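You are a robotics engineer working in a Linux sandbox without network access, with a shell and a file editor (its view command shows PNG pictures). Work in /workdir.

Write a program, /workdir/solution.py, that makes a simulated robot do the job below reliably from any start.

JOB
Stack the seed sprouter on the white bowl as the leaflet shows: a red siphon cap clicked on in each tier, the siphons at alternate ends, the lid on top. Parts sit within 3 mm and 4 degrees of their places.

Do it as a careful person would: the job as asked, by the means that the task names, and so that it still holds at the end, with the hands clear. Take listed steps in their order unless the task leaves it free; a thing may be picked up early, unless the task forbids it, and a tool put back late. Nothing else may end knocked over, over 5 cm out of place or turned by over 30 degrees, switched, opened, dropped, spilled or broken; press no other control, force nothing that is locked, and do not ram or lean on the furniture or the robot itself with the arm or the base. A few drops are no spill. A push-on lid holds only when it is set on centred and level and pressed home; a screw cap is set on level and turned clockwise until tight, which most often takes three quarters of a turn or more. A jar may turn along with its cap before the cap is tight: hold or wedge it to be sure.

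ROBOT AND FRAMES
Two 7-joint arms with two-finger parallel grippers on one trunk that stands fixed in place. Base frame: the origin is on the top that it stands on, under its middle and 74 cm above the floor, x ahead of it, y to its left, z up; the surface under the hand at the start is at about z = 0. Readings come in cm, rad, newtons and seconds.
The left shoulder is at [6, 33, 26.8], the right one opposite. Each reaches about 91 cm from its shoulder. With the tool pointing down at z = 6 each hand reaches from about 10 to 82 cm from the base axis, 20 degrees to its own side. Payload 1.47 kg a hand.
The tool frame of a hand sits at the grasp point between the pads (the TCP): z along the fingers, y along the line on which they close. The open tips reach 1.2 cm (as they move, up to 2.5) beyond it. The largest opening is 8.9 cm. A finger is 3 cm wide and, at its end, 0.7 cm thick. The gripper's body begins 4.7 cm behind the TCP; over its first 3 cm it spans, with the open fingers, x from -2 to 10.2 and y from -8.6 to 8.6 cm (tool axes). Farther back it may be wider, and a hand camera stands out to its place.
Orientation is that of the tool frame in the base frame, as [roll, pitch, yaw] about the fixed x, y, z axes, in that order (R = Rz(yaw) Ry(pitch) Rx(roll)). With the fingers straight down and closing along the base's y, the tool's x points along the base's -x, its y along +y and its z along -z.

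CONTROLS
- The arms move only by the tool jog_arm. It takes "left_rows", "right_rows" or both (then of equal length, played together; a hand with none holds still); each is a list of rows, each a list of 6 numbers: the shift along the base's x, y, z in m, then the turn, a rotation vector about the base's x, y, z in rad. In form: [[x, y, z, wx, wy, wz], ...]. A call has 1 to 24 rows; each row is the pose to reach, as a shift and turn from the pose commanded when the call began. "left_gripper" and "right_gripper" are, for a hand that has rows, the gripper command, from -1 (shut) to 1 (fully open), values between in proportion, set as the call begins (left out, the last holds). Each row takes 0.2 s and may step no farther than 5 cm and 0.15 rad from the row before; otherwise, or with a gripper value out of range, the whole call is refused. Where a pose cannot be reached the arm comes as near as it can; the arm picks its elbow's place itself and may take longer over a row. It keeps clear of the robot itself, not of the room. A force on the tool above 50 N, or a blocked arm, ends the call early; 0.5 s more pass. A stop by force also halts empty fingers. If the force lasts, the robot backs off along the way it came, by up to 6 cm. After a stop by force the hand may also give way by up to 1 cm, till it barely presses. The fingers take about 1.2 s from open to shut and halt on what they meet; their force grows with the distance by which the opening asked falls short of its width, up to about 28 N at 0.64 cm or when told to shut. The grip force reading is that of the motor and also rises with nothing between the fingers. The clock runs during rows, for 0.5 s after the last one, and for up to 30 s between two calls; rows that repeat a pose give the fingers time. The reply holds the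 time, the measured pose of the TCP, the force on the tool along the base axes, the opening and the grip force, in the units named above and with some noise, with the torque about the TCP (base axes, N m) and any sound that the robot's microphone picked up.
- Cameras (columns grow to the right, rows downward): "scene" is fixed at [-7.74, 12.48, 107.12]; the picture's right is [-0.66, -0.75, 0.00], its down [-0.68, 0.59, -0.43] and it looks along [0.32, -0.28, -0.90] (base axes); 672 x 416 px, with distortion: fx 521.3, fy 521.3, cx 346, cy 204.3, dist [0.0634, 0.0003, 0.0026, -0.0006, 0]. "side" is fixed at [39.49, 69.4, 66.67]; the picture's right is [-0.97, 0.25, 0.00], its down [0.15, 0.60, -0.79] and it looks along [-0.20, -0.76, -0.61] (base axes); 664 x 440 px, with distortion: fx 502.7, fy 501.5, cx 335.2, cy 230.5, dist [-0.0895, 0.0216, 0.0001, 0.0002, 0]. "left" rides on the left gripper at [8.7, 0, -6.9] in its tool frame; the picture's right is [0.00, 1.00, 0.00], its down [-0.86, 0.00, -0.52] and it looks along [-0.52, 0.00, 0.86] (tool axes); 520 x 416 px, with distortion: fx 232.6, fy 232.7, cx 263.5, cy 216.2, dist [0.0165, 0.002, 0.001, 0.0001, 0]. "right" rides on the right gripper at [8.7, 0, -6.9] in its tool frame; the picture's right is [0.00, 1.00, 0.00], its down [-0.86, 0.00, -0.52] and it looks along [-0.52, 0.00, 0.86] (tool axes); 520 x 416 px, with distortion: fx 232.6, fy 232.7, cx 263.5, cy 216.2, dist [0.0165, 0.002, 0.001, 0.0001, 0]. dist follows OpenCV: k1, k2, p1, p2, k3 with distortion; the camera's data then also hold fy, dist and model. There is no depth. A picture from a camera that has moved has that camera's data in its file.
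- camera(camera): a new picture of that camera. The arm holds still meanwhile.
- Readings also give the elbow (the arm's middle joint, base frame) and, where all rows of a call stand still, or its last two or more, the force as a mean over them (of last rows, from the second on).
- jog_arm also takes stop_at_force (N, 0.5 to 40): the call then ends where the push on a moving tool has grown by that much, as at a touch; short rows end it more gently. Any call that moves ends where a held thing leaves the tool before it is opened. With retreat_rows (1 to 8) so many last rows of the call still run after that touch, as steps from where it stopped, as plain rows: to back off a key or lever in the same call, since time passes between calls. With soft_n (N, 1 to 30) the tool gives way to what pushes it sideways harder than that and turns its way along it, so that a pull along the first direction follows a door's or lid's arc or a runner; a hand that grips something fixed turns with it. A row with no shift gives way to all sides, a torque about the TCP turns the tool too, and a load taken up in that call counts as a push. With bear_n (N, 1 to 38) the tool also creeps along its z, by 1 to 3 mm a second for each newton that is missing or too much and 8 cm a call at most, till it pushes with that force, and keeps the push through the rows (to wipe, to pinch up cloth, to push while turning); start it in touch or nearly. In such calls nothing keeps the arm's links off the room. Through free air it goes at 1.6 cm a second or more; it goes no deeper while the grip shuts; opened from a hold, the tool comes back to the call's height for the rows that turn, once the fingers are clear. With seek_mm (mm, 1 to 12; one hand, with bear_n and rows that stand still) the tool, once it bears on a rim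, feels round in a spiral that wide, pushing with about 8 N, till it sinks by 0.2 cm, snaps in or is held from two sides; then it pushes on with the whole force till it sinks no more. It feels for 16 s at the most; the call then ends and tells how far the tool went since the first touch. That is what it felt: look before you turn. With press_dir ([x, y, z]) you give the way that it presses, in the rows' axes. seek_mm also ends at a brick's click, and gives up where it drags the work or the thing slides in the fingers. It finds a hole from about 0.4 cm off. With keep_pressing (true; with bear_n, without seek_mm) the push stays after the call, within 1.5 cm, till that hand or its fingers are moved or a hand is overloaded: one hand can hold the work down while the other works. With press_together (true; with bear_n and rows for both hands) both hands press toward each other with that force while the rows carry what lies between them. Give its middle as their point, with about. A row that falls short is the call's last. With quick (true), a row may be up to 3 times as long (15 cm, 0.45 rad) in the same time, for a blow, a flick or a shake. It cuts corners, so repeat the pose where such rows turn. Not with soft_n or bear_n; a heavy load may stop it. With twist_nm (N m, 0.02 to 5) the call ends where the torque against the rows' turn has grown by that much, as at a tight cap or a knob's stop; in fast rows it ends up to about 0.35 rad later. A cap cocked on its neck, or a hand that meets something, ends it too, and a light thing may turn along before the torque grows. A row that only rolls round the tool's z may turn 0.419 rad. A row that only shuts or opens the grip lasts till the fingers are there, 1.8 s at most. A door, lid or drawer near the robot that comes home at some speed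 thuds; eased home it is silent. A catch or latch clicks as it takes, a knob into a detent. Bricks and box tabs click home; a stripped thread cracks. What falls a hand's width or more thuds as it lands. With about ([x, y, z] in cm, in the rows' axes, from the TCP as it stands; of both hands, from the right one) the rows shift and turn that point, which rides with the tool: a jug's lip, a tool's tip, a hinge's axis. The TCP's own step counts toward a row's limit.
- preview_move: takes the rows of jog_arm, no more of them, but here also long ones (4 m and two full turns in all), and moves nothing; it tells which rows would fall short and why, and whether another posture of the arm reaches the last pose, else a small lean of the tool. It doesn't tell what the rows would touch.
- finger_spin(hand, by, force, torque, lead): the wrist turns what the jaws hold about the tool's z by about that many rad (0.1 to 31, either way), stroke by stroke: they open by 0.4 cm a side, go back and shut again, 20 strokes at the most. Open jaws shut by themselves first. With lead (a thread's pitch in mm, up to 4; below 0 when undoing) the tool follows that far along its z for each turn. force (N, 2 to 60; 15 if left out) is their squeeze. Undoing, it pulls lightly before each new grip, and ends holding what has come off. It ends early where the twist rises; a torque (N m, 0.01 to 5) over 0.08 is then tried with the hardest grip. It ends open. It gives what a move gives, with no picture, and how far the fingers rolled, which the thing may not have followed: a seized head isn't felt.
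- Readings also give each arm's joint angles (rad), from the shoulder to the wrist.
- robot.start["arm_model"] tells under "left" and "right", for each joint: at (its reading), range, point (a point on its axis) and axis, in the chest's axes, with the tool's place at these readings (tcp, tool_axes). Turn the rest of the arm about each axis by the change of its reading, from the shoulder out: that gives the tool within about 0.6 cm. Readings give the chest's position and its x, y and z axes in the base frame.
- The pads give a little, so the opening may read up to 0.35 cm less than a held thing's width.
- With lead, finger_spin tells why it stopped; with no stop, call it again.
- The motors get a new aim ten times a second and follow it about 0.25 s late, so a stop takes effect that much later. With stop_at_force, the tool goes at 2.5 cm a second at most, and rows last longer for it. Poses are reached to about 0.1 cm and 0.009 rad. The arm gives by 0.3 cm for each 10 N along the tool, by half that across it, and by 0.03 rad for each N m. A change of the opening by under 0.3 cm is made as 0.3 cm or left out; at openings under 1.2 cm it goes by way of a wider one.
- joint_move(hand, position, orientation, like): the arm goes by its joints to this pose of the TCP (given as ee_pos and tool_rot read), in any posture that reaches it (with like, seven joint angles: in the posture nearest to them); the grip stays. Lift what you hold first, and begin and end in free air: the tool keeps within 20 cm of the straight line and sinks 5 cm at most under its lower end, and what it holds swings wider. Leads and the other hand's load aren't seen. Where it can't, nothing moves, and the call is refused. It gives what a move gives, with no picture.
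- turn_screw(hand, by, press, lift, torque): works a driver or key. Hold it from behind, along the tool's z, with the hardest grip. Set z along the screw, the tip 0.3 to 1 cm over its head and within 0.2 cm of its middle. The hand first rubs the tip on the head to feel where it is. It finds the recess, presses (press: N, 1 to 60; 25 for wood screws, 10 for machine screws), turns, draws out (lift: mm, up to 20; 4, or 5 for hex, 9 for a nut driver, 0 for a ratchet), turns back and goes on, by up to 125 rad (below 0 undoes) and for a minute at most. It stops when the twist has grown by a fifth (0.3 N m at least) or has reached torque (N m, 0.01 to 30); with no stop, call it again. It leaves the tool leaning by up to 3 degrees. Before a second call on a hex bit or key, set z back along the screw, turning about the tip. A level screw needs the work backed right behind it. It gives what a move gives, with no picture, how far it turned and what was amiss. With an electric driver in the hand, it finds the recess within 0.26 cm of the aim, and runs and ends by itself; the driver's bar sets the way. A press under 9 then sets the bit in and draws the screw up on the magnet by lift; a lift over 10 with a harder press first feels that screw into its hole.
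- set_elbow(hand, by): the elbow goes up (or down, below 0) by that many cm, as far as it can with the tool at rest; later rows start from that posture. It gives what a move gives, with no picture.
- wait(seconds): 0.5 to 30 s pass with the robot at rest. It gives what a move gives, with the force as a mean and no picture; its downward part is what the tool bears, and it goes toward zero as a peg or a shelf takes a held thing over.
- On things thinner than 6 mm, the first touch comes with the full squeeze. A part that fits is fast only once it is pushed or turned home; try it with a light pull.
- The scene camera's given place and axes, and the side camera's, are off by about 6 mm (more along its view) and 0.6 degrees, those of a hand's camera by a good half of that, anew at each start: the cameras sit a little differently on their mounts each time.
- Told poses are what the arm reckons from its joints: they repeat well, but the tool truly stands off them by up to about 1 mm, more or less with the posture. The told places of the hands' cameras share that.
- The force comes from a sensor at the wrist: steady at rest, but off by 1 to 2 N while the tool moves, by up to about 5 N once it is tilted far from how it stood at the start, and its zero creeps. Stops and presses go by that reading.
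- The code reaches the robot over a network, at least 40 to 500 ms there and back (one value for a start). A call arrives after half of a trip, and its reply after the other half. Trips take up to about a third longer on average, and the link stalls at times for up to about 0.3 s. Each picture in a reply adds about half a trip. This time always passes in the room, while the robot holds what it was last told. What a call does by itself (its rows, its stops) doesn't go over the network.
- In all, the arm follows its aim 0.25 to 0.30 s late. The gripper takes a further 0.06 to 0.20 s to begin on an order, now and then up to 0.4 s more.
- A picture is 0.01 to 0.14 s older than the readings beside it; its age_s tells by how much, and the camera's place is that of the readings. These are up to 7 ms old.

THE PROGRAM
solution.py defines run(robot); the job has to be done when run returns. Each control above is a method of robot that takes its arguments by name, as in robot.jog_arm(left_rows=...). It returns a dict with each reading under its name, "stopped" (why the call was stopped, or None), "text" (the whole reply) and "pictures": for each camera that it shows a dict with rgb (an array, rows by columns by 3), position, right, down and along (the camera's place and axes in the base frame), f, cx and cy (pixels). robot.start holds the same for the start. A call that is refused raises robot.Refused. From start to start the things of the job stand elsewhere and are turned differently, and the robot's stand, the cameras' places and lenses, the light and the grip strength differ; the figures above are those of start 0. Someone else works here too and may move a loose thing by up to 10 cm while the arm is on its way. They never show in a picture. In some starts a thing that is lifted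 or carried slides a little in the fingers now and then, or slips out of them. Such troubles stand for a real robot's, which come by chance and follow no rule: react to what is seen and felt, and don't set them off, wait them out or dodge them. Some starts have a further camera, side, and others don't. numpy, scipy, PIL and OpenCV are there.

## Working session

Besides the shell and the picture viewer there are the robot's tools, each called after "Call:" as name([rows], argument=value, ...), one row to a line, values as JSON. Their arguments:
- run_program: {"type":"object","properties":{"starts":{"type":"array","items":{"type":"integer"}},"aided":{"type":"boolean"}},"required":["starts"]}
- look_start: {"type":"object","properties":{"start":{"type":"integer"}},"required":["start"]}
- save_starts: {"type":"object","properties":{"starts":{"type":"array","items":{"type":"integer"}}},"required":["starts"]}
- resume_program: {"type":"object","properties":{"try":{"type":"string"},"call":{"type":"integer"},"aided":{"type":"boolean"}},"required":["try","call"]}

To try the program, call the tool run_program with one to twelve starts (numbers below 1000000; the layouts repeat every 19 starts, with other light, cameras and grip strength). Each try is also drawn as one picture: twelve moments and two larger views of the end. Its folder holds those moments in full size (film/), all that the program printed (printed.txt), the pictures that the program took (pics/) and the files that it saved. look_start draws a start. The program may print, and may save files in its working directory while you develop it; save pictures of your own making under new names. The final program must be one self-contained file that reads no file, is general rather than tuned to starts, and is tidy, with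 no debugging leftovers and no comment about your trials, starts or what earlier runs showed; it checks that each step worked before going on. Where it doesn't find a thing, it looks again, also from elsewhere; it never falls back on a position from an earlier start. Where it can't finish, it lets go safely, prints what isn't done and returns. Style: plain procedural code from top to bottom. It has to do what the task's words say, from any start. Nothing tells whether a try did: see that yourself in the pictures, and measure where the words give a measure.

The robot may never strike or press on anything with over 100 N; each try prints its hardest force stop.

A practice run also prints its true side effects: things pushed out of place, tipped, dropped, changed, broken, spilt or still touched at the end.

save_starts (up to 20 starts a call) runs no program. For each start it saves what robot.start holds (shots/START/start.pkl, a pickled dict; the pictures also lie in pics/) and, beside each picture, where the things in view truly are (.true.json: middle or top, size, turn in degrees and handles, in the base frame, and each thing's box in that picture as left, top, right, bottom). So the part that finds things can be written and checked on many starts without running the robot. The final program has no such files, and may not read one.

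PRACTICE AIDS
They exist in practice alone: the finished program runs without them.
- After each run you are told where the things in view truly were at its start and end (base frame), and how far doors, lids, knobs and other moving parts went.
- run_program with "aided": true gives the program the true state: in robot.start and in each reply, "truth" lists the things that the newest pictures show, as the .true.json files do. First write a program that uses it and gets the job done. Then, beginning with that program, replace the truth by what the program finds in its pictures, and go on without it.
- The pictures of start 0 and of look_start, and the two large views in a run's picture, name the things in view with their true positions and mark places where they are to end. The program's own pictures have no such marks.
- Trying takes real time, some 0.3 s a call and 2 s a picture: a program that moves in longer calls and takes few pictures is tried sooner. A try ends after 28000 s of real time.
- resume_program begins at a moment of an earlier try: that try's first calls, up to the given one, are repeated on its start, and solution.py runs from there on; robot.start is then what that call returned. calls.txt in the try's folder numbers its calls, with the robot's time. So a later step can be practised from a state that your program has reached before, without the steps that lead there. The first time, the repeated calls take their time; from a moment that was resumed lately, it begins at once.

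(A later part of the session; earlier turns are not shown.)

```bash
cd /workdir && cat src/e_handle.py
```

```text
# ---------------------------------------------------------------- taking and putting down

def holding(hand):
    load = state["load"][hand]
    return load is not None and HELD_GAP[load["kind"]][0] < opening(hand) < HELD_GAP[load["kind"]][1]


def tool_for(item, load):
    """The tool pose at which a thing that sits so in the hand has this pose."""
    R = item["R"] @ load["R"].T
    return item["p"] - R @ load["p"], R


def grip(item, p, R, gap, cost=0.0):
    """The option of taking a thing at this tool pose; one that is like a failed grip costs more."""
    for place, axes, blocked_at in state["failed"]:
        if np.linalg.norm(place - item["p"]) < 2.0:
            alike = abs(axes[:, 1] @ R[:, 1]) > 0.9
            if blocked_at is None:
                cost += alike * (1.0 + 1.5 * (angle_between(axes, R) < 15))
            elif lowest(p, R, gap) < blocked_at + 0.05:
                cost += 2.0 + 2.0 * alike
    load = in_tool(p, R, item)
    return {"cost": cost, "load": load, "gap": gap, "route": [(p, R), hover_over(p, R, gap, load)]}


def forget(item):
    state["tiers"] = [tier for tier in state["tiers"] if tier is not item]
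    state["caps"] = [cap for cap in state["caps"] if cap is not item]
    state["lid"] = None if state["lid"] is item else state["lid"]


def squared(load):
    """How a thing sits in the hand once the pads have drawn it to their middle and turned it flat to them."""
    R = load["R"]
    if load["kind"] == "tier":
        k = np.abs(R[1, :2]).argmax()
        normal = R[:, k] * np.sign(R[1, k])
        touched, twist = -np.sign(load["p"][1]) * normal * ([HALF_LENGTH, HALF_WIDTH][k] - WALL / 2), np.cross(normal, [0, 1, 0])
    else:
        touched = R[:, 2] * (load["kind"] == "lid")
        twist = np.cross(R[:, 2], unit(R[:, 2] * ([0, 1, 0] if abs(R[1, 2]) > 0.7 else [1, 0, 1])))
    rotation = Rotation.from_rotvec(twist).as_matrix()
    return thing(load["kind"], (load["p"] + touched) * [1, 0, 1] - rotation @ touched, rotation @ R)


def firmness(middle, axis):
    """How well the pads cover a cap with this middle and axis in the tool frame, from 0 to 1."""
    points = middle[..., None, :] + np.linspace(-CAP_HALF, CAP_HALF, 23)[:, None] * axis
    by_ends = 0.5 * (abs(axis[1]) > 0.7)
    depth = np.minimum(PAD_HALF - np.abs(points[..., 0]), tip_reach(2 * CAP_RADIUS) + by_ends - points[..., 2])
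    return np.clip(depth / 0.4, 0, 1).mean(-1)


def take(item, plan):
    """From the pose over a thing: go down, shut the fingers on it and lift it."""
    hand = plan["hand"]
    p, R = tool_for(item, plan["load"])
    over = np.r_[p[:2], pose(hand)[0][2]]
    short = lower(hand, p, R) if settle(hand, over, R) else 9.0
    now = in_tool(*pose(hand), item)
    blocked = short > 0.3 and not (item["kind"] == "cap" and short < 1.2 and firmness(now["p"], now["R"][:, 2]) > 0.14)
    blocked_at = lowest(*pose(hand), opening(hand)) if blocked else None
    if short > 0.08:
        rise(hand, 0.1)
    if not blocked:
        set_gap(hand, 0)
        state["load"][hand] = squared(in_tool(*pose(hand), item))
        log("   shut", opening(hand), force(hand), state["load"][hand]["p"])
    if holding(hand):
        forget(item)
        state["taken"] = item
        if not (rise(hand, 1.0, pace=0.3) or jog(hand, over, pace=1.2)) and holding(hand):
            return True
    else:
        state["failed"].append((item["p"], R, blocked_at))
    return False


def clicked():
    return "snap" in state["heard"] or "click" in state["heard"]


def press(hand, newtons):
    """Press down harder and harder, easing off any side load, till a click is heard or this force is reached."""
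    zero, way = force(hand), [np.zeros(3)]
    for _ in range(16):
        push = force(hand) - zero
        if clicked() or push[2] > newtons - 1:
            break
        shift = np.r_[np.clip(0.02 * push[:2], -0.15, 0.15), -np.clip(0.03 * (newtons - push[2]), 0.06, 0.2)]
        if call("jog_arm", **{hand + "_rows": [np.r_[shift / 100, 0, 0, 0].tolist()] * 2})["stopped"]:
            return
        way.append(way[-1] + shift)
        log("   press", pose(hand)[0], force(hand), state["heard"])
    call("jog_arm", **{hand + "_rows": [np.r_[(step - way[-1]) / 100, 0, 0, 0].tolist() for step in way[::-1]]})


def let_go(hand):
    """Open the fingers a little and draw them straight up."""
    state["load"][hand] = None
    set_gap(hand, max(opening(hand) + 1.0, OPEN_GAP["tier"]))
    rise(hand, 3.5, pace=1.0)


def free_places(kind):
    """The places where tiers or the lid once stood, and where there is room for such a thing now."""
    points = corners(kind) * [1, 1, 0] * (2.5 if kind == "cap" else 1) + UP
    return [place for place in state["places"] if (kind != "cap" or place["kind"] == "tier")
            and all(distance_to(item, placed(place, points)).min() > 0.2 for item in obstacles())]


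def put_back(hand):
    """Set down what a hand still holds, as it stood before, on a free place."""
    load = state["load"][hand]
    if holding(hand):
        come_clear(hand)
        options = []
        for place in free_places(load["kind"]):
            for yaw in range(0, 360, 30 if load["kind"] == "cap" else 180):
                if load["kind"] == "cap":
                    R = turn("z", yaw) @ state["taken"]["R"]
                    goal = thing("cap", place["p"] + UP * cap_height(R[2, 2]), R)
                else:
                    goal = thing(load["kind"], place["p"] + UP * DEPTH[load["kind"]], place["R"] @ turn("z", yaw))
                p, R = tool_for(goal, load)
                options.append({"cost": np.linalg.norm(p - pose(hand)[0]) / 30,
                                "route": [(p, R), hover_over(p, R, opening(hand), load)]})
        plan = choose(hand, options, opening(hand), load)
        if plan:
            travel(plan)
        for _ in range(8):
            p, R = pose(hand)
            if not holding(hand) or jog(hand, p - UP * 4, pace=0.2, stop_at_force=3.5):
                break
    if load is not None:
        let_go(hand)


def check_load(hand, view):
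    """See how the held thing sits in the fingers now; it may have slid.

    Of a cap, one picture cannot tell which way it slid, so one that did counts as not held well.
    """
    item, frame = held(hand), pose(hand)
    kind = item["kind"]
    doubt = np.array(SLIDE[kind])
    view = hide({**view, "free": view["near"]}, [state["leaflet"]] * (kind == "lid"))
    seen = fit([view], item, doubt, (6, 3, 2, 2), kind == "cap", frame)
    if kind == "cap":
        log("   cap in hand", in_tool(*frame, seen)["p"] - state["load"][hand]["p"], "found", seen["found"], off_truth(item))
        return seen["found"] > 0.5 and np.linalg.norm(seen["p"] - item["p"]) < 0.3
    if seen["found"] < 0.85:
        slides = [np.array([x, 0, z, 0, pitch, 0]) for x in np.arange(-1.6, 1.7, 0.2) for z in np.arange(-0.6, 1.7, 0.3)
                  for pitch in np.arange(-0.21, 0.22, 0.035)]
        again = fit([view], moved(item, best_change(view, item, slides, frame, False), frame), doubt, frame=frame)
        seen = again if again["found"] > seen["found"] + 0.05 else seen
    log("   in hand", in_tool(*frame, seen)["p"], "shift", in_tool(*frame, seen)["p"] - state["load"][hand]["p"], "turn", np.degrees(Rotation.from_matrix(frame[1].T @ seen["R"] @ item["R"].T @ frame[1]).as_rotvec()), "found", seen["found"], seen["spread"], off_truth(seen))
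    if well_seen(seen):
        state["load"][hand] = in_tool(*frame, seen)
    return well_seen(seen)


def look_pose(R, load):
    """Where, with these tool axes, the camera sees the stack's rim past what the hand holds."""
    top = stack_top()
    ahead, aside = unit(R[:, 0] * [1, 1, 0]), unit(R[:, 1] * [1, 1, 0])
    length, width = np.abs(np.array([ahead, aside]) @ top["R"][:, :2]) @ [HALF_LENGTH, HALF_WIDTH]
    offset = {"tier": (length - 1.5) * ahead + (width - 1.5) * np.sign(load["p"][1]) * aside + UP * 15,
              "cap": (length - 1.5) * ahead + UP * 15, "lid": 2.0 * ahead + UP * 21}[load["kind"]]
    return top["p"] + offset - R @ CAMERA_PLACE, R


def seats(kind):
    """The ways in which the next thing of this kind may sit on the stack."""
    top = stack_top()
    if kind == "tier":
        return [tier_seat(state["level"])]
    if kind == "lid":
        return [thing("lid", top["p"] + UP * LID_PLATE, top["R"] @ turn("z", yaw)) for yaw in (0, 180)]
    return [thing("cap", placed(top, SPIGOT + UP * CAP_HALF), top["R"] @ turn("z", yaw)) for yaw in range(0, 360, 15)]


def seat_options(load):
    """Routes from a seat on the stack up to the pose for looking at it, for a thing that sits so in the hand."""
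    options = []
    for way, seat in enumerate(seats(load["kind"])):
        p, R = tool_for(seat, load)
        askew = abs(R[:, 1] @ stack_top()["R"][:, 0]) if load["kind"] == "cap" else 0.0
        if askew < 0.3:
            options.append({"cost": 4 * askew, "way": way, "route": [(p, R), (p + UP * 4, R), look_pose(R, load)]})
    return options


def bring_to_stack(hand):
    """Carry the held thing to just over its seat, measuring both on the way; gives the seat, or None."""
    load = state["load"][hand]
    for _ in range(3):
        plan = choose(hand, seat_options(load), opening(hand))
        before = stack_top()["p"]
        if not (plan and travel(plan) and holding(hand) and find_stack(hide(take_picture(hand), [held(hand)]))):
            return None
        if np.linalg.norm(stack_top()["p"] - before) < 1.5:
            break
    seat = seats(load["kind"])[plan["way"]]
    for _ in range(3):
        p, R = tool_for(seat, state["load"][hand])
        over = p + UP * (4.2 if load["kind"] == "cap" else 2.6)
        if jog(hand, np.r_[p[:2], max(pose(hand)[0][2] - 2, over[2])], R, pace=1.2) or not settle(hand, over, R):
            return None
        if not (holding(hand) and check_load(hand, take_picture(hand))):
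            return None
        if np.linalg.norm(tool_for(seat, state["load"][hand])[0] - p) < 0.3:
            return seat
    return None


# ---------------------------------------------------------------- tiers and lid

def tray_grips(item):
    """Ways to hold the lid by its knob, or to pinch a tier's wall; the tool leans only where it has to.

    Best is a long side, 2 cm behind its middle: then the camera looks down inside the front wall and sees a clean rim.
    """
    if item["kind"] == "lid":
        tip, leans = tip_reach(2 * KNOB_RADIUS), (0, 20, -20, 35, -35)
        spots = [(min(abs(swing) / 10, 6), UP * 0.35, yaw + swing) for yaw in (90, -90) for swing in (0, 15, -15, 45, -45, 90)]
    else:
        tip, leans = tip_reach(WALL), (0, 25, -25)
        spots = [(cost, [-ahead * way, side * (HALF_WIDTH - WALL / 2), -2.0], 90 - 90 * way)
                 for ahead, cost in ((2, 0), (4, 1.5), (0, 2), (-2, 2), (-4, 3)) for side in (1, -1) for way in (1, -1)]
        spots += [(3.5, [WALL / 2 - HALF_LENGTH, 0, -2.0], yaw) for yaw in (90, -90)]
    options = []
    for lean in leans:
        for cost, spot, yaw in spots:
            R = tool_axes(yaw, lean)
            p = spot + UP * PAD_HALF * abs(R[2, 0]) - tip * R[:, 2]
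            options.append(grip(item, placed(item, p), item["R"] @ R, OPEN_GAP[item["kind"]], cost + abs(lean) / 4))
    return options


def tray_plan(item, hand):
    """The best grip with which this hand can take a tier or the lid; with one that cannot seat it, it is only moved."""
    options = tray_grips(item)
    onward = [(k, seat["route"]) for k, option in enumerate(options) for seat in seat_options(option["load"])]
    costs = best_postures(hand, [route for _, route in onward], 1.0, None, [item], -0.5)[0]
    for k, option in enumerate(options):
        option["cost"] += busy_penalty(hand) + min([DETOUR] + [cost for (owner, _), cost in zip(onward, costs) if owner == k])
    return choose(hand, options, OPEN_GAP[item["kind"]], spare=[item])


def take_tray(item):
    """Pick up a tier or the lid, unless it has been moved since it was inspected; gives the hand that holds it."""
    for _ in range(3):
        plan = cheapest(tray_plan(item, hand) for hand in HANDS) if inspect_tray(item) else None
        log("  grip", plan and (plan["hand"], plan["cost"], plan["load"]["p"], plan["posture"]))
        if plan is None or not travel(plan):
            break
        set_gap(plan["hand"], plan["gap"])
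        before = dict(item)
        shift = measure_tray(take_picture(plan["hand"]), item)
        if shift is not None and shift < 0.5 and angle_between(item["R"], before["R"]) < 4:
            item.update(before)
            if tilt_of(item["R"]) < 2 and item["p"][2] < BOARD + DEPTH[item["kind"]] + 0.5 and plan["cost"] < DETOUR:
                state["places"].append({**item, "p": item["p"] - UP * DEPTH[item["kind"]]})
            return plan["hand"] if take(item, plan) else None
    return None


def nest(hand):
    """Lower the held tier or lid till its foot is inside the rim below, and let go of it.

    Each foot has a little play, which is used to draw the stack plumb over the bowl.
    """
    for nudge in NUDGES:
        seat = bring_to_stack(hand)
        if seat is None:
            return False
        p, R = tool_for(seat, state["load"][hand])
        aim_at = p + [*nudge, 0]
        settle(hand, aim_at + UP * 1.3, R)
        short = lower(hand, aim_at - UP * 0.4, R) - 0.4 if holding(hand) else 0.0
        log("  nest", short, state["read"][hand + "_ft_torque"])
        if not holding(hand):
            return False
        if -0.3 < short < 0.33:
            settle(hand, p + [*0.8 * (state["plumb"] - seat["p"][:2]), short], R)
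            log("  pull", state["plumb"] - seat["p"][:2], pose(hand)[0] - p, force(hand))
            let_go(hand)
            return True
        rise(hand, 3.0)
    return False


def on_stack(kind, view):
    """The tier or lid that lies on the stack, if one does, and whether it is seated there."""
    seat = seats(kind)[0]
    seen = fit([view], seat, (1, 1, 0.5, 0.05, 0.05, 0.1), rim_only=True)
    if not well_seen(seen, 0.8):
        rough = find_trays([view], kind, seat["p"][2], box_round(seat, 7), 1)[0]
        again = fit([view], same_way(rough, seat), (2, 2, 1.5, 0.2, 0.2, 0.2), (20, 12, 6, 3, 2, 2))
        seen = again if again["found"] > seen["found"] + 0.05 else seen
    off = in_tool(seat["p"], seat["R"], seen)
    log("  on stack", kind, off["p"], "yaw", yaw_of(off["R"]), "tilt", tilt_of(seen["R"]), "found", seen["found"], seen["spread"], off_truth(seen))
    if not well_seen(seen) or off["p"][2] < -2.0:
        return None, False
    seated = abs(off["p"][2]) < 0.25 and tilt_of(seen["R"]) < 1.6 and np.linalg.norm(off["p"][:2]) < 1.0
    return seen, seated and (kind == "lid" or spigot_votes(view, seen) > -1)


def check_top(kind, attempt, hands=HANDS):
    """Look whether the next tier, or the lid, sits on the stack as it should; one that does not is noted as loose."""
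    view = look_down(seats(kind)[0]["p"], 18, hands) or look_down(seats(kind)[0]["p"], 18)
    seen, seated = on_stack(kind, view) if view else (None, False)
    if seated and kind == "lid":
        log("  lid off plumb", seen["p"][:2] - state["plumb"])
        seated = np.linalg.norm(seen["p"][:2] - state["plumb"]) < 0.22 + 0.05 * attempt
    state["astray"] = None if seated else seen
    if view and seen is None:
        find_stack(view)
    if seated and kind == "tier":
        state["level"] += 1
        note_stack(seen)
    return seated


def stack_tier(attempt):
    """Stack the next tier; the one nearest to the caps goes first, which makes room for handling them."""
    caps = np.mean([cap["p"] for cap in state["caps"]] or [np.zeros(3)], axis=0)
    tiers = sorted(state["tiers"], key=lambda tier: np.linalg.norm(tier["p"] - caps))
    hand = take_tray(state["astray"] or tiers[attempt // 2 % len(tiers)]) if tiers else None
    return hand is not None and nest(hand) and check_top("tier", attempt, [hand])


def close_lid(attempt):
    hand = take_tray(state["lid"]) if state["lid"] else None
    return hand is not None and nest(hand) and check_top("lid", attempt, [hand])
```

```bash
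cd /workdir && cat src/f_caps.py src/g_run.py
```

```text
# ---------------------------------------------------------------- caps

def cap_height(upward):
    """How high a cap's middle is over its lowest point, given the upward part of its axis."""
    return CAP_RADIUS * np.sqrt(max(1 - upward ** 2, 0)) + CAP_HALF * abs(upward)


def pad_place(axis, leans, aside=0.0, step=0.0):
    """Where in the tool frame to hold a cap so that the finger tips stay off the table, or a step in it, at both leans.

    Also gives how firm that hold is, from 0 to 1.
    """
    tip = tip_reach(2 * CAP_RADIUS)
    x, z = np.meshgrid(np.arange(-2, 2.01, 0.05), tip + np.arange(-1.2, 1.2, 0.05))
    middle = np.stack([x, 0 * x, z], -1).reshape(-1, 3)
    firm = firmness(middle, axis) - (0.3 if aside else 0.02) * np.abs(middle[:, 0] - aside)
    for lean, spare in zip(leans, (0.12 + step, -0.05)):
        up = tool_axes(0, lean)[2]
        firm[tip * up[2] - PAD_HALF * abs(up[0]) - middle @ up + cap_height(axis @ up) < spare] = -1
    return middle[firm.argmax()], firm.max()


def upright_lean(axis):
    """The lean of the tool at which a cap with this axis in the tool frame stands upright."""
    return np.degrees(np.arctan2(axis[0], -axis[2]))


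def turning_grips(cap):
    """Ways to take a cap across its side in order to stand it up, or to turn it halfway there."""
    axis = cap["R"][:, 2]
    heading = np.degrees(np.arctan2(axis[1], axis[0]))
    options, holds = [], {}
    for lean in LEANS:
        for yaw in range(0, 360, 30) if abs(axis[2]) > 0.96 else (heading, heading + 180):
            R = tool_axes(yaw, lean)
            standing = upright_lean(axis @ R)
            for cost, then in ((0, round(standing)), (4, round(wrap(standing + 90))), (4, round(wrap(standing - 90)))):
                for aside in (0.0, 0.9, -0.9) if lean == then == 0 else (0.0,):
                    if min(LEANS) <= then <= max(LEANS):
                        key = (lean, then, aside, round(standing))
                        holds[key] = holds.get(key) or pad_place(axis @ R, (lean, then), aside)
                        middle, firm = holds[key]
                        if firm > 0.15:
                            extra = 1 - firm + 2 * abs(aside) + max(-30 - min(lean, then), 0) / 20
                            options.append({**grip(cap, cap["p"] - R @ middle, R, OPEN_GAP["cap"], cost + extra), "then": then})
    return options


def carrying_grips(cap):
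    """Ways to take a cap anyhow, best across its side or its ends, only to lay it down in a better place."""
    axis = cap["R"][:, 2]
    heading = np.degrees(np.arctan2(axis[1], axis[0]))
    options = []
    for lean, aside in [(lean, 0.0) for lean in LEANS] + [(0, 0.9), (0, -0.9)]:
        middle = pad_place(np.array([0.0, 1.0, 0.0]), (lean, lean), aside)[0]
        for swing in range(0, 360, 15):
            R = tool_axes(heading + swing, lean)
            across = abs(axis @ R[:, 1])
            cost = 2 * abs(aside) + abs(lean) / 40 + 8 * across * np.sqrt(max(1 - across ** 2, 0))
            cost += 12.0 if axis[2] < -0.7 else 5.5
            options.append({**grip(cap, cap["p"] - R @ middle, R, 3.7, cost), "then": lean})
    # Next to a board's edge the finger tips have to stay above the board.
    for lean in (0, -15, 15, -30, 30) if cap["p"][2] < cap_height(axis[2]) + BOARD / 2 else ():
        for yaw in range(0, 360, 30) if abs(axis[2]) > 0.96 else (heading + 90, heading - 90):
            R = tool_axes(yaw, lean)
            middle, firm = pad_place(axis @ R, (lean, lean), step=BOARD)
            if firm > 0.15:
                options.append({**grip(cap, cap["p"] - R @ middle, R, 3.7, 7.0 + abs(lean) / 15 - firm), "then": lean})
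    return options


def set_down_plan(hand, load, lean, spare):
    """Where to set a held cap down at this lean; a lying one has to lie so that it can be stood up from there."""
    options, onward = [], []
    for place in free_places("cap") or state["places"][:1]:
        for yaw in range(0, 360, 30):
            R = tool_axes(yaw, lean)
            axis = R @ load["R"][:, 2]
            goal = thing("cap", place["p"] + UP * cap_height(axis[2]), R @ load["R"])
            p = goal["p"] - R @ load["p"]
            options.append({"cost": 0.0, "route": [(p, R), hover_over(p, R, OPEN_GAP["cap"], load)]})
            for swing, later in ((180, 55), (0, -30)):
                R = tool_axes(np.degrees(np.arctan2(axis[1], axis[0])) + swing, later)
                onward.append([(goal["p"] + UP * 0.6 - 2 * R[:, 2], R)])
    if options and axis[2] < 0.7:
        costs = best_postures(hand, onward, OPEN_GAP["cap"], None, spare, -0.5)[0].reshape(-1, 2).min(1)
        options = [{**option, "cost": min(cost, 5.0)} for option, cost in zip(options, costs)]
    return choose(hand, options, OPEN_GAP["cap"], spare=spare)


def regrasp_plan(cap, hand):
    """The best way for this hand to take a cap and set it down nearer to upright."""
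    options = turning_grips(cap) + carrying_grips(cap)
    costs, postures = best_postures(hand, [option["route"] for option in options], 3.5, None, [cap], -0.5)
    costs += [option["cost"] + busy_penalty(hand) for option in options]
    best, onward = None, {}
    for k in np.argsort(costs):
        if costs[k] + 0.3 > (best["cost"] if best else 1e3):
            break
        option, load = options[k], squared(options[k]["load"])
        key = (option["then"], *np.round(load["R"][:, 2], 1))
        if key not in onward:
            onward[key] = set_down_plan(hand, load, option["then"], [cap])
        if onward[key]:
            best = cheapest([best, {**option, "cost": costs[k] + onward[key]["cost"], "hand": hand, "posture": postures[k]}])
    return best


def direct_plan(cap, hand):
    """The best way for this hand to take an upright cap from above and bring it to its spigot."""
    if cap["R"][2, 2] < 0.96 or not cap["sure"]:
        return None
    p = cap["p"] + UP * (tip_reach(2 * CAP_RADIUS) - 0.2)
    options = [grip(cap, p, tool_axes(yaw), OPEN_GAP["cap"], busy_penalty(hand)) for yaw in range(0, 360, 15)]
    onward = choose(hand, seat_options(options[0]["load"]), 2 * CAP_RADIUS, spare=[cap])
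    plan = choose(hand, options, OPEN_GAP["cap"], spare=[cap]) if onward else None
    return plan and {**plan, "cost": plan["cost"] + onward["cost"]}


def take_cap(cap, plan):
    """Go over a cap, see that it is still there, and pick it up."""
    hand = plan["hand"]
    if not travel(plan):
        return False
    set_gap(hand, plan["gap"])
    seen = fit([take_picture(hand)], cap, (0.2, 0.2, 0.08, 0.002, 0.002, 0.03), (8, 4, 2, 2), frame=(cap["p"], np.eye(3)))
    log("   cap from hover", seen["p"] - cap["p"], "found", seen["found"], off_truth(seen))
    if seen["found"] < 0.45 or np.linalg.norm(seen["p"] - cap["p"]) > 0.7:
        state["failed"].append((cap["p"], pose(hand)[1], None))
        return False
    cap.update(p=seen["p"], R=seen["R"])
    return take(cap, plan)


def set_cap_down(hand, lean):
    """Set the held cap down on a free place at this lean of the tool; gives the cap as it should then be."""
    plan = set_down_plan(hand, state["load"][hand], lean, [])
    if not (plan and travel(plan) and holding(hand)):
        return None
    p, R = plan["route"][0]
    short = lower(hand, p - UP * 0.6, R, touch=3.0) - 0.6
    log("  set down", short, opening(hand))
    if not holding(hand) or short > 1.0:
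        return None
    rise(hand, 0.05)
    cap = held(hand)
    let_go(hand)
    state["caps"].append(cap)
    return cap


def set_on_spigot(hand):
    """Slip the held cap over the top tier's spigot and let go of it there."""
    state["heard"] = ""
    for nudge in NUDGES:
        seat = bring_to_stack(hand)
        if seat is None:
            break
        seat["p"][:2] += nudge
        p, R = tool_for(seat, state["load"][hand])
        settle(hand, p + UP * 3.0, R)
        if holding(hand) and not jog(hand, p + UP * 1.7, R, pace=0.15, stop_at_force=3.5):
            lower(hand, p - UP * 0.4, R)
        log("  cap touch", pose(hand)[0] - p, force(hand))
        # A cap that has only brushed the spigot slides on at the next push.
        if holding(hand) and 0.6 < pose(hand)[0][2] - p[2] < 1.7:
            lower(hand, p - UP * 0.2, R, touch=5.0)
            log("  cap again", pose(hand)[0] - p, force(hand))
        if not holding(hand):
            break
        if pose(hand)[0][2] - p[2] < 0.75:
            let_go(hand)
            return True
        rise(hand, 3.0)
    return False


def cap_in_tier(view):
    """The cap that a picture shows in the top tier, if any, and whether it is on the spigot."""
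    top = stack_top()
    for spot in red_spots(view, top["p"][2] - 1.8):
        where = (spot["p"] - top["p"]) @ top["R"]
        if across_outline(where) < 0:
            log("  cap in tier", where, spot["area"])
            return thing("cap", spot["p"], np.eye(3)), np.linalg.norm((where - SPIGOT)[:2]) < 0.45
    return None, False


def press_cap():
    """Press the cap on the spigot with the shut finger tips till it clicks home."""
    tips = thing("cap", UP * (tip_reach(0) + CAP_HALF), tool_axes(0))
    plan = cheapest(choose(hand, [{**option, "cost": option["cost"] + busy_penalty(hand)} for option in seat_options(tips)], 0.0)
                    for hand in HANDS)
    view = look(plan)
    if view and find_stack(view) and cap_in_tier(view)[1]:
        hand = plan["hand"]
        set_gap(hand, 0)
        p, R = tool_for(seats("cap")[plan["way"]], tips)
        if settle(hand, p + UP * 2.0, R) and 0.1 < lower(hand, p - UP * 0.5, R) < 1.4:
            press(hand, 46)
        rise(hand, 5.0, pace=0.8)


def bring_cap(cap):
    """Take a cap, set it down and take it again till it stands upright in the hand; then set it on the spigot."""
    hands = HANDS
    for _ in range(5):
        if cap is None or not inspect_cap(cap, hands):
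            break
        plan = cheapest(direct_plan(cap, hand) for hand in HANDS) or cheapest(regrasp_plan(cap, hand) for hand in HANDS)
        log("  cap plan", plan and (plan["hand"], round(plan["cost"], 2), plan.get("then"), plan["load"]["p"], plan["load"]["R"][:, 2], plan["posture"]))
        if plan is None or not take_cap(cap, plan):
            break
        if "then" not in plan:
            return set_on_spigot(plan["hand"])
        cap, hands = set_cap_down(plan["hand"], plan["then"]), [plan["hand"]]
    return False


def fit_siphon(attempt):
    """Set a cap on the top tier's spigot and click it home."""
    caps = sorted(state["caps"], key=lambda cap: np.linalg.norm(cap["p"] - stack_top()["p"]))
    if caps and not state["capped"]:
        state["capped"] = bring_cap(state["astray"] or caps[attempt // 3 % len(caps)])
    if state["capped"] and not clicked():
        press_cap()
    view = look_at_stack() if state["capped"] and clicked() else None
    if not (view and cap_in_tier(view)[1]):
        return False
    state.update(clicked=state["clicked"] + 1, capped=False, heard="")
    return True
# ---------------------------------------------------------------- the job

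def look_again(kind, attempt):
    """After a failed step: put down what is held and find everything anew; tells whether the step is done after all."""
    for hand in HANDS:
        put_back(hand)
    if kind == "cap":
        view = look_at_stack()
        if view:
            cap, state["capped"] = cap_in_tier(view)
            state["astray"] = None if state["capped"] else cap
    elif kind is not None and check_top(kind, attempt):
        return True
    if attempt % 4 == 3 or not survey():
        survey(thorough=True)
    if state["astray"] is not None:
        astray = state["astray"]
        for item in obstacles():
            if item["kind"] == kind and np.linalg.norm((item["p"] - astray["p"])[:2]) < (2 if kind == "cap" else 7):
                forget(item)
        if kind == "lid":
            state["lid"] = astray
        else:
            state[kind + "s"].append(astray)
    return False


def persist(step, kind, tries):
    """Try a step till it is seen to have worked."""
    for attempt in range(tries):
        log("STEP", step.__name__, attempt, "level", state["level"])
        try:
            if step(attempt) or look_again(kind, attempt):
                state["astray"] = None
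                return True
        except state["robot"].Refused as refusal:
            print("A call was refused:", refusal)
    return False


def get_ready(attempt):
    """Find the parts, learn how the hand cameras sit, and see which way round the bowl stands."""
    if attempt == 0 and not survey():
        return False
    for hand in HANDS:
        if state["bowl"] is None or not (state["mount"][hand].any() or calibrate(hand)):
            return False
    log("dot", state["dot"])
    if state["dot"] < 0:
        state["bowl"]["R"] = state["bowl"]["R"] @ turn("z", 180)
    return True


def run(robot):
    state.update(robot=robot, read=dict(robot.start), wood={}, mount={hand: np.zeros(6) for hand in HANDS},
                 load={hand: None for hand in HANDS}, bowl=None, leaflet=None, lid=None, tiers=[], caps=[],
                 level=0, clicked=0, capped=False, plumb=None, dot=0.0, heard="", astray=None, taken=None, places=[], failed=[],
                 unreached={hand: [] for hand in HANDS})
    # Till the walls are seen, the arms go no farther out than they stand at the start.
    centres, radii = robot_balls("right", joints("right"), WIDE)[:2]
    state.update(front=62.0, side=min(-47.0, (centres[0, :, 1] - radii).min() - 0.5))
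    steps = [("finding the parts", get_ready, None, 5)]
    for number in (1, 2, 3):
        steps += [(f"tier {number}", stack_tier, "tier", 8), (f"the cap of tier {number}", fit_siphon, "cap", 12)]
    steps.append(("the lid", close_lid, "lid", 8))
    while steps and persist(*steps[0][1:]):
        steps.pop(0)
    try:
        for hand in sorted(HANDS, key=busy_penalty):
            put_back(hand)
            go_to(hand, LOOKOUT)
    except robot.Refused as refusal:
        print("A call was refused:", refusal)
    print("Not done: " + ", ".join(step[0] for step in steps) + "." if steps else "The sprouter is stacked.")
```

```bash
cd /workdir && cat src/d_look.py; cat build.py; cat dev_wrap.py; cat ex_fault.py
```

```text
# ---------------------------------------------------------------- looking about

def busy_penalty(hand):
    """It is worth a little to go on with the arm that is at work."""
    return 0.6 * (np.abs(joints(hand) - PARKED).max() < 0.2)


def aim(target, eyes, hands=HANDS, most=22.0):
    """A plan to put a hand camera at one of these (cost, place), with the target well in its picture."""
    options = []
    for cost, place in eyes:
        sight = unit(target - place)
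        for lean in (CAMERA_SLANT, 12.0, -8.0):
            for yaw in range(0, 360, 30):
                R = tool_axes(yaw, lean)
                off = np.degrees(np.arccos(min(1.0, sight @ R @ CAMERA_ALONG)))
                if off < most and sight @ R @ CAMERA_DOWN < 0.15:
                    options.append({"cost": cost + off / 50, "route": [(place - R @ CAMERA_PLACE, R)]})
    return cheapest(choose(hand, [{**option, "cost": option["cost"] + busy_penalty(hand)} for option in options],
                           WIDE, floor=SAFE_HEIGHT + 0.4) for hand in hands)


def look(plan):
    if not (plan and travel(plan)):
        return None
    set_gap(plan["hand"], WIDE)
    return take_picture(plan["hand"])


def look_down(target, height, hands=HANDS):
    eyes = [(np.hypot(x, y) / 3 + up / 5, target + [x, y, height + up])
            for x, y in ((0, 0), (3, 0), (0, 3), (0, -3), (7, 0)) for up in (0, 4)]
    return look(aim(target, eyes, hands))


def nearer_hand(item):
    return "left" if item["p"][1] > 0 else "right"


def box_round(item, reach):
    x, y, _ = item["p"]
    return x - reach, x + reach, y - reach, y + reach


def same_way(item, like):
    """These things look the same after half a turn: take the way round that is nearer to the known one."""
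    return item if item["R"][:, 0] @ like["R"][:, 0] > 0 else {**item, "R": item["R"] @ turn("z", 180)}


def well_seen(item, share=0.6):
    return item is not None and item["found"] > share and item["spread"] < 0.25


def stack_top():
    return stack_parts()[-1]


def note_stack(top):
    yaw = yaw_of(top["R"]) + 180 * max(state["level"] - 1, 0)
    state["bowl"] = thing("bowl", top["p"] - UP * TIER_RISE * state["level"], turn("z", yaw))
    if state["level"] == 0 or np.linalg.norm(top["p"][:2] - state["plumb"]) > 0.5:
        state["plumb"] = top["p"][:2]


def find_stack(view):
    """Measure the stack's top rim anew; someone may have shifted it."""
    top = stack_top()
    doubt = (1, 1, 0.1, 0.003, 0.003, 0.1)
    seen = fit([view], top, doubt, rim_only=True)
    if not well_seen(seen, 0.75):
        view = hide(view, [state["leaflet"]])
        rough = find_trays([view], top["kind"], top["p"][2], box_round(top, 12), 1)[0]
        again = fit([view], same_way(rough, top), doubt, rim_only=True)
        seen = again if again["found"] > seen["found"] else seen
    log("   stack", seen["p"], yaw_of(seen["R"]), "shift", seen["p"] - top["p"], "found", seen["found"], seen["spread"], "tilt", tilt_of(seen["R"]), off_truth(seen))
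    if not well_seen(seen, 0.55) or abs(seen["p"][2] - top["p"][2]) > 0.5:
        return False
    note_stack(seen)
    return True


def look_at_stack():
    """A picture from above in which the stack was found, or None."""
    for height in (18, 23, 30):
        view = look_down(stack_top()["p"], height)
        if view and find_stack(view):
            return view
    return None


def extra_views():
    """Pictures from over the corners and the middle of the table."""
    views = []
    for x, y in ((22, 40), (45, 45), (33, 0), (14, -14), (24, state["side"] + 14), (48, state["side"] + 16)):
        views.append(look_down(np.array([x, y, 0.0]), 34))
    return [view for view in views if view]


def survey(thorough=False):
    """Find roughly all that is not stacked yet; tells whether all of it was found."""
    views = extra_views() if thorough else []
    for hand in sorted(HANDS, key=busy_penalty) * 2:
        go_to(hand, LOOKOUT)
    for hand in HANDS:
        set_gap(hand, WIDE)
        views.append(take_picture(hand))
    if state["leaflet"] is None:
        state["leaflet"] = find_leaflet(views)
        state["side"], state["end"] = find_table_ends(views)
        if state["leaflet"] is not None:
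            state["front"] = state["leaflet"]["p"][0] + LEAFLET_DEPTH
    views = [hide(view, [state["leaflet"]]) for view in views]
    table = (6, state["front"] - 5, state["side"] + 3, state["end"] - 3)
    lid = find_trays(views, "lid", BOARD + DEPTH["lid"], table, 1)[0]
    state["lid"] = lid if lid["score"] > 0.55 else None
    if state["level"] == 0 and state["astray"] is None:
        bowl = find_trays([hide(view, [state["lid"]]) for view in views], "bowl", BOWL_HEIGHT, table, 1)[0]
        if bowl["score"] > 0.5 and (state["bowl"] is None or np.linalg.norm(bowl["p"] - state["bowl"]["p"]) > 3):
            state["bowl"] = same_way(bowl, state["bowl"] or bowl)
    others = [hide(view, stack_parts() + [state["lid"]]) for view in views]
    tiers = find_trays(others, "tier", BOARD + DEPTH["tier"], table, 5)
    taken = [item["p"] for item in stack_parts() + [state["lid"]] if item is not None] + list(SHOULDER.values())
    state["tiers"] = [tier for tier in tiers if tier["score"] > 0.42
                      and all(np.linalg.norm((tier["p"] - p)[:2]) > 6 for p in taken)][:3 - state["level"]]
    state["caps"] = []
    for view in sorted(views, key=lambda view: eye(view)[1]):
        for spot in red_spots(hide(view, stack_parts()), 1.5):
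            x, y, _ = spot["p"]
            known = [cap for cap in state["caps"] if cap["source"] is not view]
            if -12 < x < state["front"] + 3 and state["side"] - 3 < y < state["end"] + 1:
                if all(np.linalg.norm(cap["p"] - spot["p"]) > 3 for cap in known):
                    state["caps"].append({**thing("cap", spot["p"], np.eye(3)), "source": view})
    log("survey", *[(t["kind"], t["p"], round(t["score"], 2)) for t in [lid] + tiers], "caps", [c["p"] for c in state["caps"]], "bowl", state["bowl"] and state["bowl"]["p"], state["side"], state["end"])
    return all_found()


def all_found():
    loose = len(state["tiers"]) + len(state["caps"]) + (state["lid"] is not None) + (state["astray"] is not None)
    return state["bowl"] is not None and loose + state["level"] + state["clicked"] + state["capped"] >= 7


def bowl_views(hand):
    """Where to look at the bowl from: near and far, off the picture's middle, and from both long sides."""
    bowl = state["bowl"]
    outward = yaw_of(np.c_[bowl["p"] - SHOULDER[hand]])
    views = []
    for yaw, aside, height in ((130, 0, 17), (0, 11, 24), (0, -11, 24), (-130, 0, 19)):
        options = []
        for swing in (0, 20, -20, 40, -40):
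            for lean in (CAMERA_SLANT, 18.0):
                R = tool_axes(outward + yaw + swing, lean)
                place = bowl["p"] + UP * height + aside * R[:, 1]
                options.append({"cost": abs(swing) / 40 + (lean < 20), "route": [(place - R @ CAMERA_PLACE, R)]})
        views.append(options)
    for side in (90, -90):
        options = []
        for swing in (0, 15, -15, 30, -30):
            for slant in (44, 36):
                R = tool_axes(yaw_of(bowl["R"]) + side + swing, CAMERA_SLANT - slant)
                route = [(bowl["p"] - R @ (22 * CAMERA_ALONG + CAMERA_PLACE), R)]
                options.append({"cost": abs(swing) / 30 + (slant < 40), "route": route})
        views.insert(1 if (yaw_of(bowl["R"]) + side - outward) % 360 < 180 else -1, options)
    return views


def calibrate(hand):
    """Learn how the hand's camera really sits, from the bowl; also see on which side the bowl's blue dot is."""
    sightings, plans = [], bowl_views(hand)
    for options in plans:
        view = look(choose(hand, options, WIDE, floor=SAFE_HEIGHT + 0.4))
        if view is None:
            continue
        view = hide(view, [state["leaflet"], state["lid"]])
        rough = same_way(find_trays([view], "bowl", BOWL_HEIGHT, box_round(state["bowl"], 12), 1)[0], state["bowl"])
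        seen = fit([view], rough, (2, 2, 1, 0.02, 0.02, 0.2), rim_only=True)
        log("   bowl", seen["p"], yaw_of(seen["R"]), rough["score"], seen["found"], seen["spread"])
        if rough["score"] > 0.4 and np.linalg.norm((rough["p"] - state["bowl"]["p"])[:2]) > 3:
            state["bowl"] = rough
            return False
        if well_seen(seen):
            sightings.append((view, seen["edges"][0]))
    if len(sightings) < 4:
        return False
    bowl, agree = fit_mount(hand, state["bowl"], sightings)
    if not agree:
        state["mount"][hand] = np.zeros(6)
        return False
    state["dot"] += sum(dot_votes(view, bowl) for view, _ in sightings)
    note_stack(bowl)
    return True


def measure_tray(view, item):
    """A loose tier or the lid in a near picture, wherever it now stands."""
    kind = item["kind"]
    masked = hide(view, [other for other in obstacles([item]) if other["kind"] in ("leaflet", "bowl")])
    seen = fit([view], item, STANDING[kind])
    if not well_seen(seen, 0.8):
        for rough in find_trays([masked], kind, item["p"][2], box_round(item, 12), 2):
            taken = any(np.linalg.norm((rough["p"] - o["p"])[:2]) < 4 for o in obstacles([item]) if o["kind"] == kind)
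            for doubt in (STANDING[kind], (3, 3, 3, 0.3, 0.3, 0.3)) if rough["score"] > 0.35 and not taken else ():
                again = fit([view], same_way(rough, item), doubt, (20, 12, 6, 3, 2, 2))
                seen = again if again["found"] > seen["found"] + 0.05 else seen
    log("  ", kind, seen["p"], yaw_of(seen["R"]), "tilt", tilt_of(seen["R"]), "shift", seen["p"] - item["p"], "found", seen["found"], seen["spread"], off_truth(seen))
    if not well_seen(seen):
        return None
    shift = np.linalg.norm((seen["p"] - item["p"])[:2])
    item.update(p=seen["p"], R=seen["R"])
    return shift


def inspect_tray(item):
    """Look at a loose tier or the lid from straight above; of a tier, also see at which end its spigot is."""
    votes = 0.0
    for height in (18, 21, 16, 24):
        view = look_down(item["p"], height, [nearer_hand(item)]) or look_down(item["p"], height)
        shift = measure_tray(view, item) if view else None
        if shift is None or shift > 2.5:
            continue
        votes += spigot_votes(view, item) if item["kind"] == "tier" else 9.0
        if abs(votes) > 1.5:
            item["R"] = item["R"] @ turn("z", 0 if votes > 0 else 180)
            return True
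    return False


def nearest_spot(view, cap, reach=12.0):
    """The red spot that is this cap, and none of the others."""
    others = [c for c in state["caps"] if c is not cap]
    spots = red_spots(hide(view, [state["leaflet"]]), cap["p"][2])
    if state["clicked"] == state["level"] or cap["p"][2] < BOWL_HEIGHT:
        spots = [s for s in spots if all(sample(hide(view, stack_parts())["free"], s["pixel"][None]) > 0)]
    spots = [s for s in spots if np.linalg.norm(s["p"] - cap["p"]) < min(
        [reach] + [max(d, 12 * (d > 2.5)) for d in (np.linalg.norm((s["p"] - c["p"])[:2]) for c in others)])]
    return min(spots, key=lambda spot: np.linalg.norm(spot["p"] - cap["p"]), default=None)


def cap_eyes(cap, views, ends):
    """Places to see a cap from: in free sight, well apart from the earlier ones and, if asked, facing an end."""
    eyes = []
    blocking = obstacles([cap])
    for slant in (0, 20, 35, 48):
        for heading in range(0, 360, 30) if slant else (0,):
            way = turn("z", heading) @ turn("y", slant) @ UP
            line = cap["p"] + np.linspace(1.5, 16, 20)[:, None] * way
            nearest = min([np.degrees(np.arccos(min(1, way @ unit(eye(view) - cap["p"])))) for view in views] + [40])
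            room = min([distance_to(item, line).min() for item in blocking] + [1.6])
            facing = abs(way @ cap["R"][:, 2]) if ends else 1.0
            if room > 0.4 and nearest > 18 and facing > 0.45:
                cost = (40 - nearest) / 12 + 2.5 * (1.6 - room) + (0 if views else slant / 30) + 8 * max(0.72 - facing, 0)
                eyes += [(cost, cap["p"] + 19 * way), (cost + 0.5, cap["p"] + 23 * way)]
    return eyes


def inspect_cap(cap, hands=HANDS):
    """Look at a cap from several sides till its place and axis are known; also try to see which end is open."""
    views, spots, known = [], [], False
    for _ in range(7):
        plan = aim(cap["p"], cap_eyes(cap, views, known), [views[0]["name"]] if views else hands)
        if known and (plan is None or plan["cost"] > 6 or len(views) > 3):
            break
        if plan is None and views:
            hands, views, spots = [other(views[0]["name"])], [], []
            continue
        view = look(plan)
        if view is None:
            continue
        spot = nearest_spot(view, cap)
        if spot is None:
            return False
        if np.linalg.norm(spot["p"] - cap["p"]) > 2.5:
            views, spots, known = [], [], False
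            cap["p"] = spot["p"]
            continue
        views, spots = views + [view], spots + [spot]
        if len(views) == 1:
            cap["p"] = spot["p"]
            continue
        seen = fit_cap(views[-3:], spots[-3:])
        log("   cap", seen["p"], seen["R"][:, 2], "found", seen["found"], seen["spread"], off_truth(seen))
        known = well_seen(seen, 0.7) and seen["p"][2] > 0.3
        if not known:
            views, spots = views[-1:], spots[-1:]
            continue
        votes = sum(hole_votes(view, seen) for view in views)
        cap.update(p=seen["p"], R=seen["R"] @ turn("x", 0 if votes >= 0 else 180), sure=abs(votes) >= 0.8)
        if cap["sure"]:
            break
    return known
import sys,glob,re
mode=sys.argv[1]
parts=[open(f).read().rstrip('\n') for f in sorted(glob.glob('/workdir/src/[a-z]_*.py'))]
text='\n\n\n'.join(parts)+'\n'
if mode=='dev':
    for f in sys.argv[2:]: text+='\n\n'+open(f).read()
    text+=open('/workdir/dev_wrap.py').read()
else:
    text=''.join(l for l in text.splitlines(True) if not l.lstrip().startswith('log('))
compile(text,'solution.py','exec')
open('/workdir/solution.py','w').write(text)
print(mode,len(text.splitlines()),'lines')

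# ---- development harness (not part of the final program)
import pickle as _pickle, time as _time, traceback as _tb
np.set_printoptions(precision=2, suppress=True, linewidth=220, legacy="1.25")
_LOG = open('log.txt', 'w')
class _Rec:
    def __init__(self, robot):
        self._r = robot; self.start = robot.start; self.Refused = robot.Refused; self.tape = []; self.truth = robot.start.get('truth')
        self._keep('start', {}, robot.start)
    def _keep(self, name, kw, reply):
        r = {k: v for k, v in reply.items() if k != 'pictures'}
        r['pictures'] = {c: {k: (v if k != 'rgb' else int(v.astype(np.int64).sum())) for k, v in p.items()} for c, p in (reply.get('pictures') or {}).items()}
        self.tape.append((name, kw, r))
    def __getattr__(self, name):
        f = getattr(self._r, name)
        def g(**kw):
            try: reply = f(**kw)
            except self.Refused as e:
                self.tape.append((name, kw, str(e))); raise
            self._keep(name, kw, reply)
            if name == 'camera': self.truth = reply.get('truth')
            if reply.get('stopped') and 'stop_at_force' not in kw: log('   STOPPED', name, reply['stopped'])
            for l in reply.get('text', '').split('\n'):
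                if 'leant' in l: log('   LEANT', l); print('LEANT', len(self.tape) - 1, l)
            if 'heard' in reply.get('text', ''): log('   HEARD', [l for l in reply['text'].split('\n') if 'heard' in l], reply.get('heard'))
            return reply
        return g
def log(*a):
    r = state.get('robot')
    print('[%d %.0fs]' % (len(r.tape) - 1, state['read'].get('clock', 0)) if hasattr(r, 'tape') else '', *[round(float(x), 2) if isinstance(x, (float, np.floating)) else x for x in a], flush=True, file=_LOG)
def off_truth(item):
    t = getattr(state['robot'], 'truth', None)
    if not t: return ''
    name, dz = {'bowl': ('drip bowl', 2.4), 'tier': ('sprouting tier', 2), 'lid': ('sprouter lid', -0.55), 'cap': ('siphon cap', 0)}[item['kind']]
    mid = item['p'] - item['R'][:, 2] * dz
    c = [x for x in t if x['name'] == name]
    if not c: return ''
    x = min(c, key=lambda x: np.linalg.norm(mid - x['centre']))
    return 'ERR %s yaw %.0f tilt %s' % (mid - x['centre'], wrap(yaw_of(item['R']) - x['yaw']) if item['kind'] != 'cap' else 0, x['tilt'])
_run = run
def run(robot):
    rec = _Rec(robot); t0 = _time.process_time()
    try:
        import signal as _sg
        def _late(*a): raise TimeoutError('dev watchdog')
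        _sg.signal(_sg.SIGPROF, _late); _sg.setitimer(_sg.ITIMER_PROF, 400)
    except Exception as e: print('no watchdog', e)
    try: _run(rec)
    except Exception: print(_tb.format_exc())
    finally:
        print('cpu', round(_time.process_time() - t0, 1))
        if getattr(robot, 'replaying', 0) is not True: _pickle.dump(rec.tape, open('tape.pkl', 'wb'))
# ---- fault injection (development only)
_F = {}
def _plan_faults():
    if _F: return
    seed = int(abs(np.sum(state['robot'].start['left_ee_pos']) * 1000 + np.sum(state['robot'].start['right_ee_pos']) * 7777)) % 100000
    rng = np.random.default_rng(seed)
    _F.update(rng=rng, done=set(), count=0)
    _F['drop'] = {('tier', int(rng.integers(3))): rng.choice(['hover', 'transit', 'over', 'lean']),
                  ('lid', 3): rng.choice(['lift', 'transit', 'lean', 'over']),
                  ('cap', int(rng.integers(1, 4))): rng.choice(['transit', 'look'])}
    log('FAULTS', _F['drop'])
def _due(hand, phase):
    _plan_faults()
    load = state['load'][hand]
    if load is None: return False
    key = (load['kind'], state['level'])
    return key not in _F['done'] and _F['drop'].get(key) == phase and (key[0] != 'cap' or _F.get('seating'))
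def _drop(hand, phase):
    if not _due(hand, phase): return
    _F['done'].add((state['load'][hand]['kind'], state['level']))
    log('FAULT drop', state['load'][hand]['kind'], phase, held(hand)['p'])
    call('jog_arm', **{hand + '_rows': [[0.0] * 6], hand + '_gripper': float(2 * (opening(hand) + 1.3) / WIDE - 1)})
    call('jog_arm', **{hand + '_rows': [[0.0] * 6], hand + '_gripper': -1.0})
    log('   after drop', opening(hand))
_rise = rise
def rise(hand, by, pace=1.5):
    r = _rise(hand, by, pace)
    if by == 1.0: _drop(hand, 'lift')
    return r
_joint_line = joint_line
def joint_line(hand, line):
    if _due(hand, 'hover'): _drop(hand, 'hover')
    if _due(hand, 'transit') and len(line) > 8:
        k = int(len(line) * _F['rng'].uniform(0.3, 0.8))
        if not _joint_line(hand, line[:k + 1]): return False
        _drop(hand, 'transit')
        return _joint_line(hand, line[k:])
    return _joint_line(hand, line)
_find_stack = find_stack
def find_stack(view):
    r = _find_stack(view)
    _drop(view['name'], 'look')
    return r
_check_load = check_load
def check_load(hand, view):
    r = _check_load(hand, view)
    _drop(hand, 'over')
    return r
_settle = settle
def settle(hand, p, R):
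    r = _settle(hand, p, R)
    if _F.get('nesting') == 2: _drop(hand, 'low')
    return r
_bring = bring_to_stack
def bring_to_stack(hand):
    _plan_faults()
    _F['seating'] = True; _F['nesting'] = 1
    seat = _bring(hand)
    _F['seating'] = False; _F['nesting'] = 2
    key = ('aim', state['level'])
    if seat is not None and seat['kind'] == 'cap' and key not in _F['done']:
        _F['done'].add(key)
        a = _F['rng'].uniform(0, 6.28); d = _F['rng'].uniform(0.05, 0.25)
        seat['p'] = seat['p'] + d * np.array([np.cos(a), np.sin(a), 0])
        log('FAULT aim', d, np.degrees(a))
    return seat
_let_go = let_go
def let_go(hand):
    _F['nesting'] = 0
    return _let_go(hand)
_take = take
def take(item, plan):
    _F['nesting'] = 0
    return _take(item, plan)
_grips = tray_grips
def tray_grips(item):
    _plan_faults()
    options = _grips(item)
    key = (item['kind'], state['level'])
    if _F['drop'].get(key) == 'lean' and _F.setdefault('leans', {}).get(key, 0) < 2:
        _F['leans'][key] = _F['leans'].get(key, 0) + 1
        log('FAULT lean')
        return [o for o in options if abs(o['load']['R'][0, 2]) > 0.2]
    return options
```

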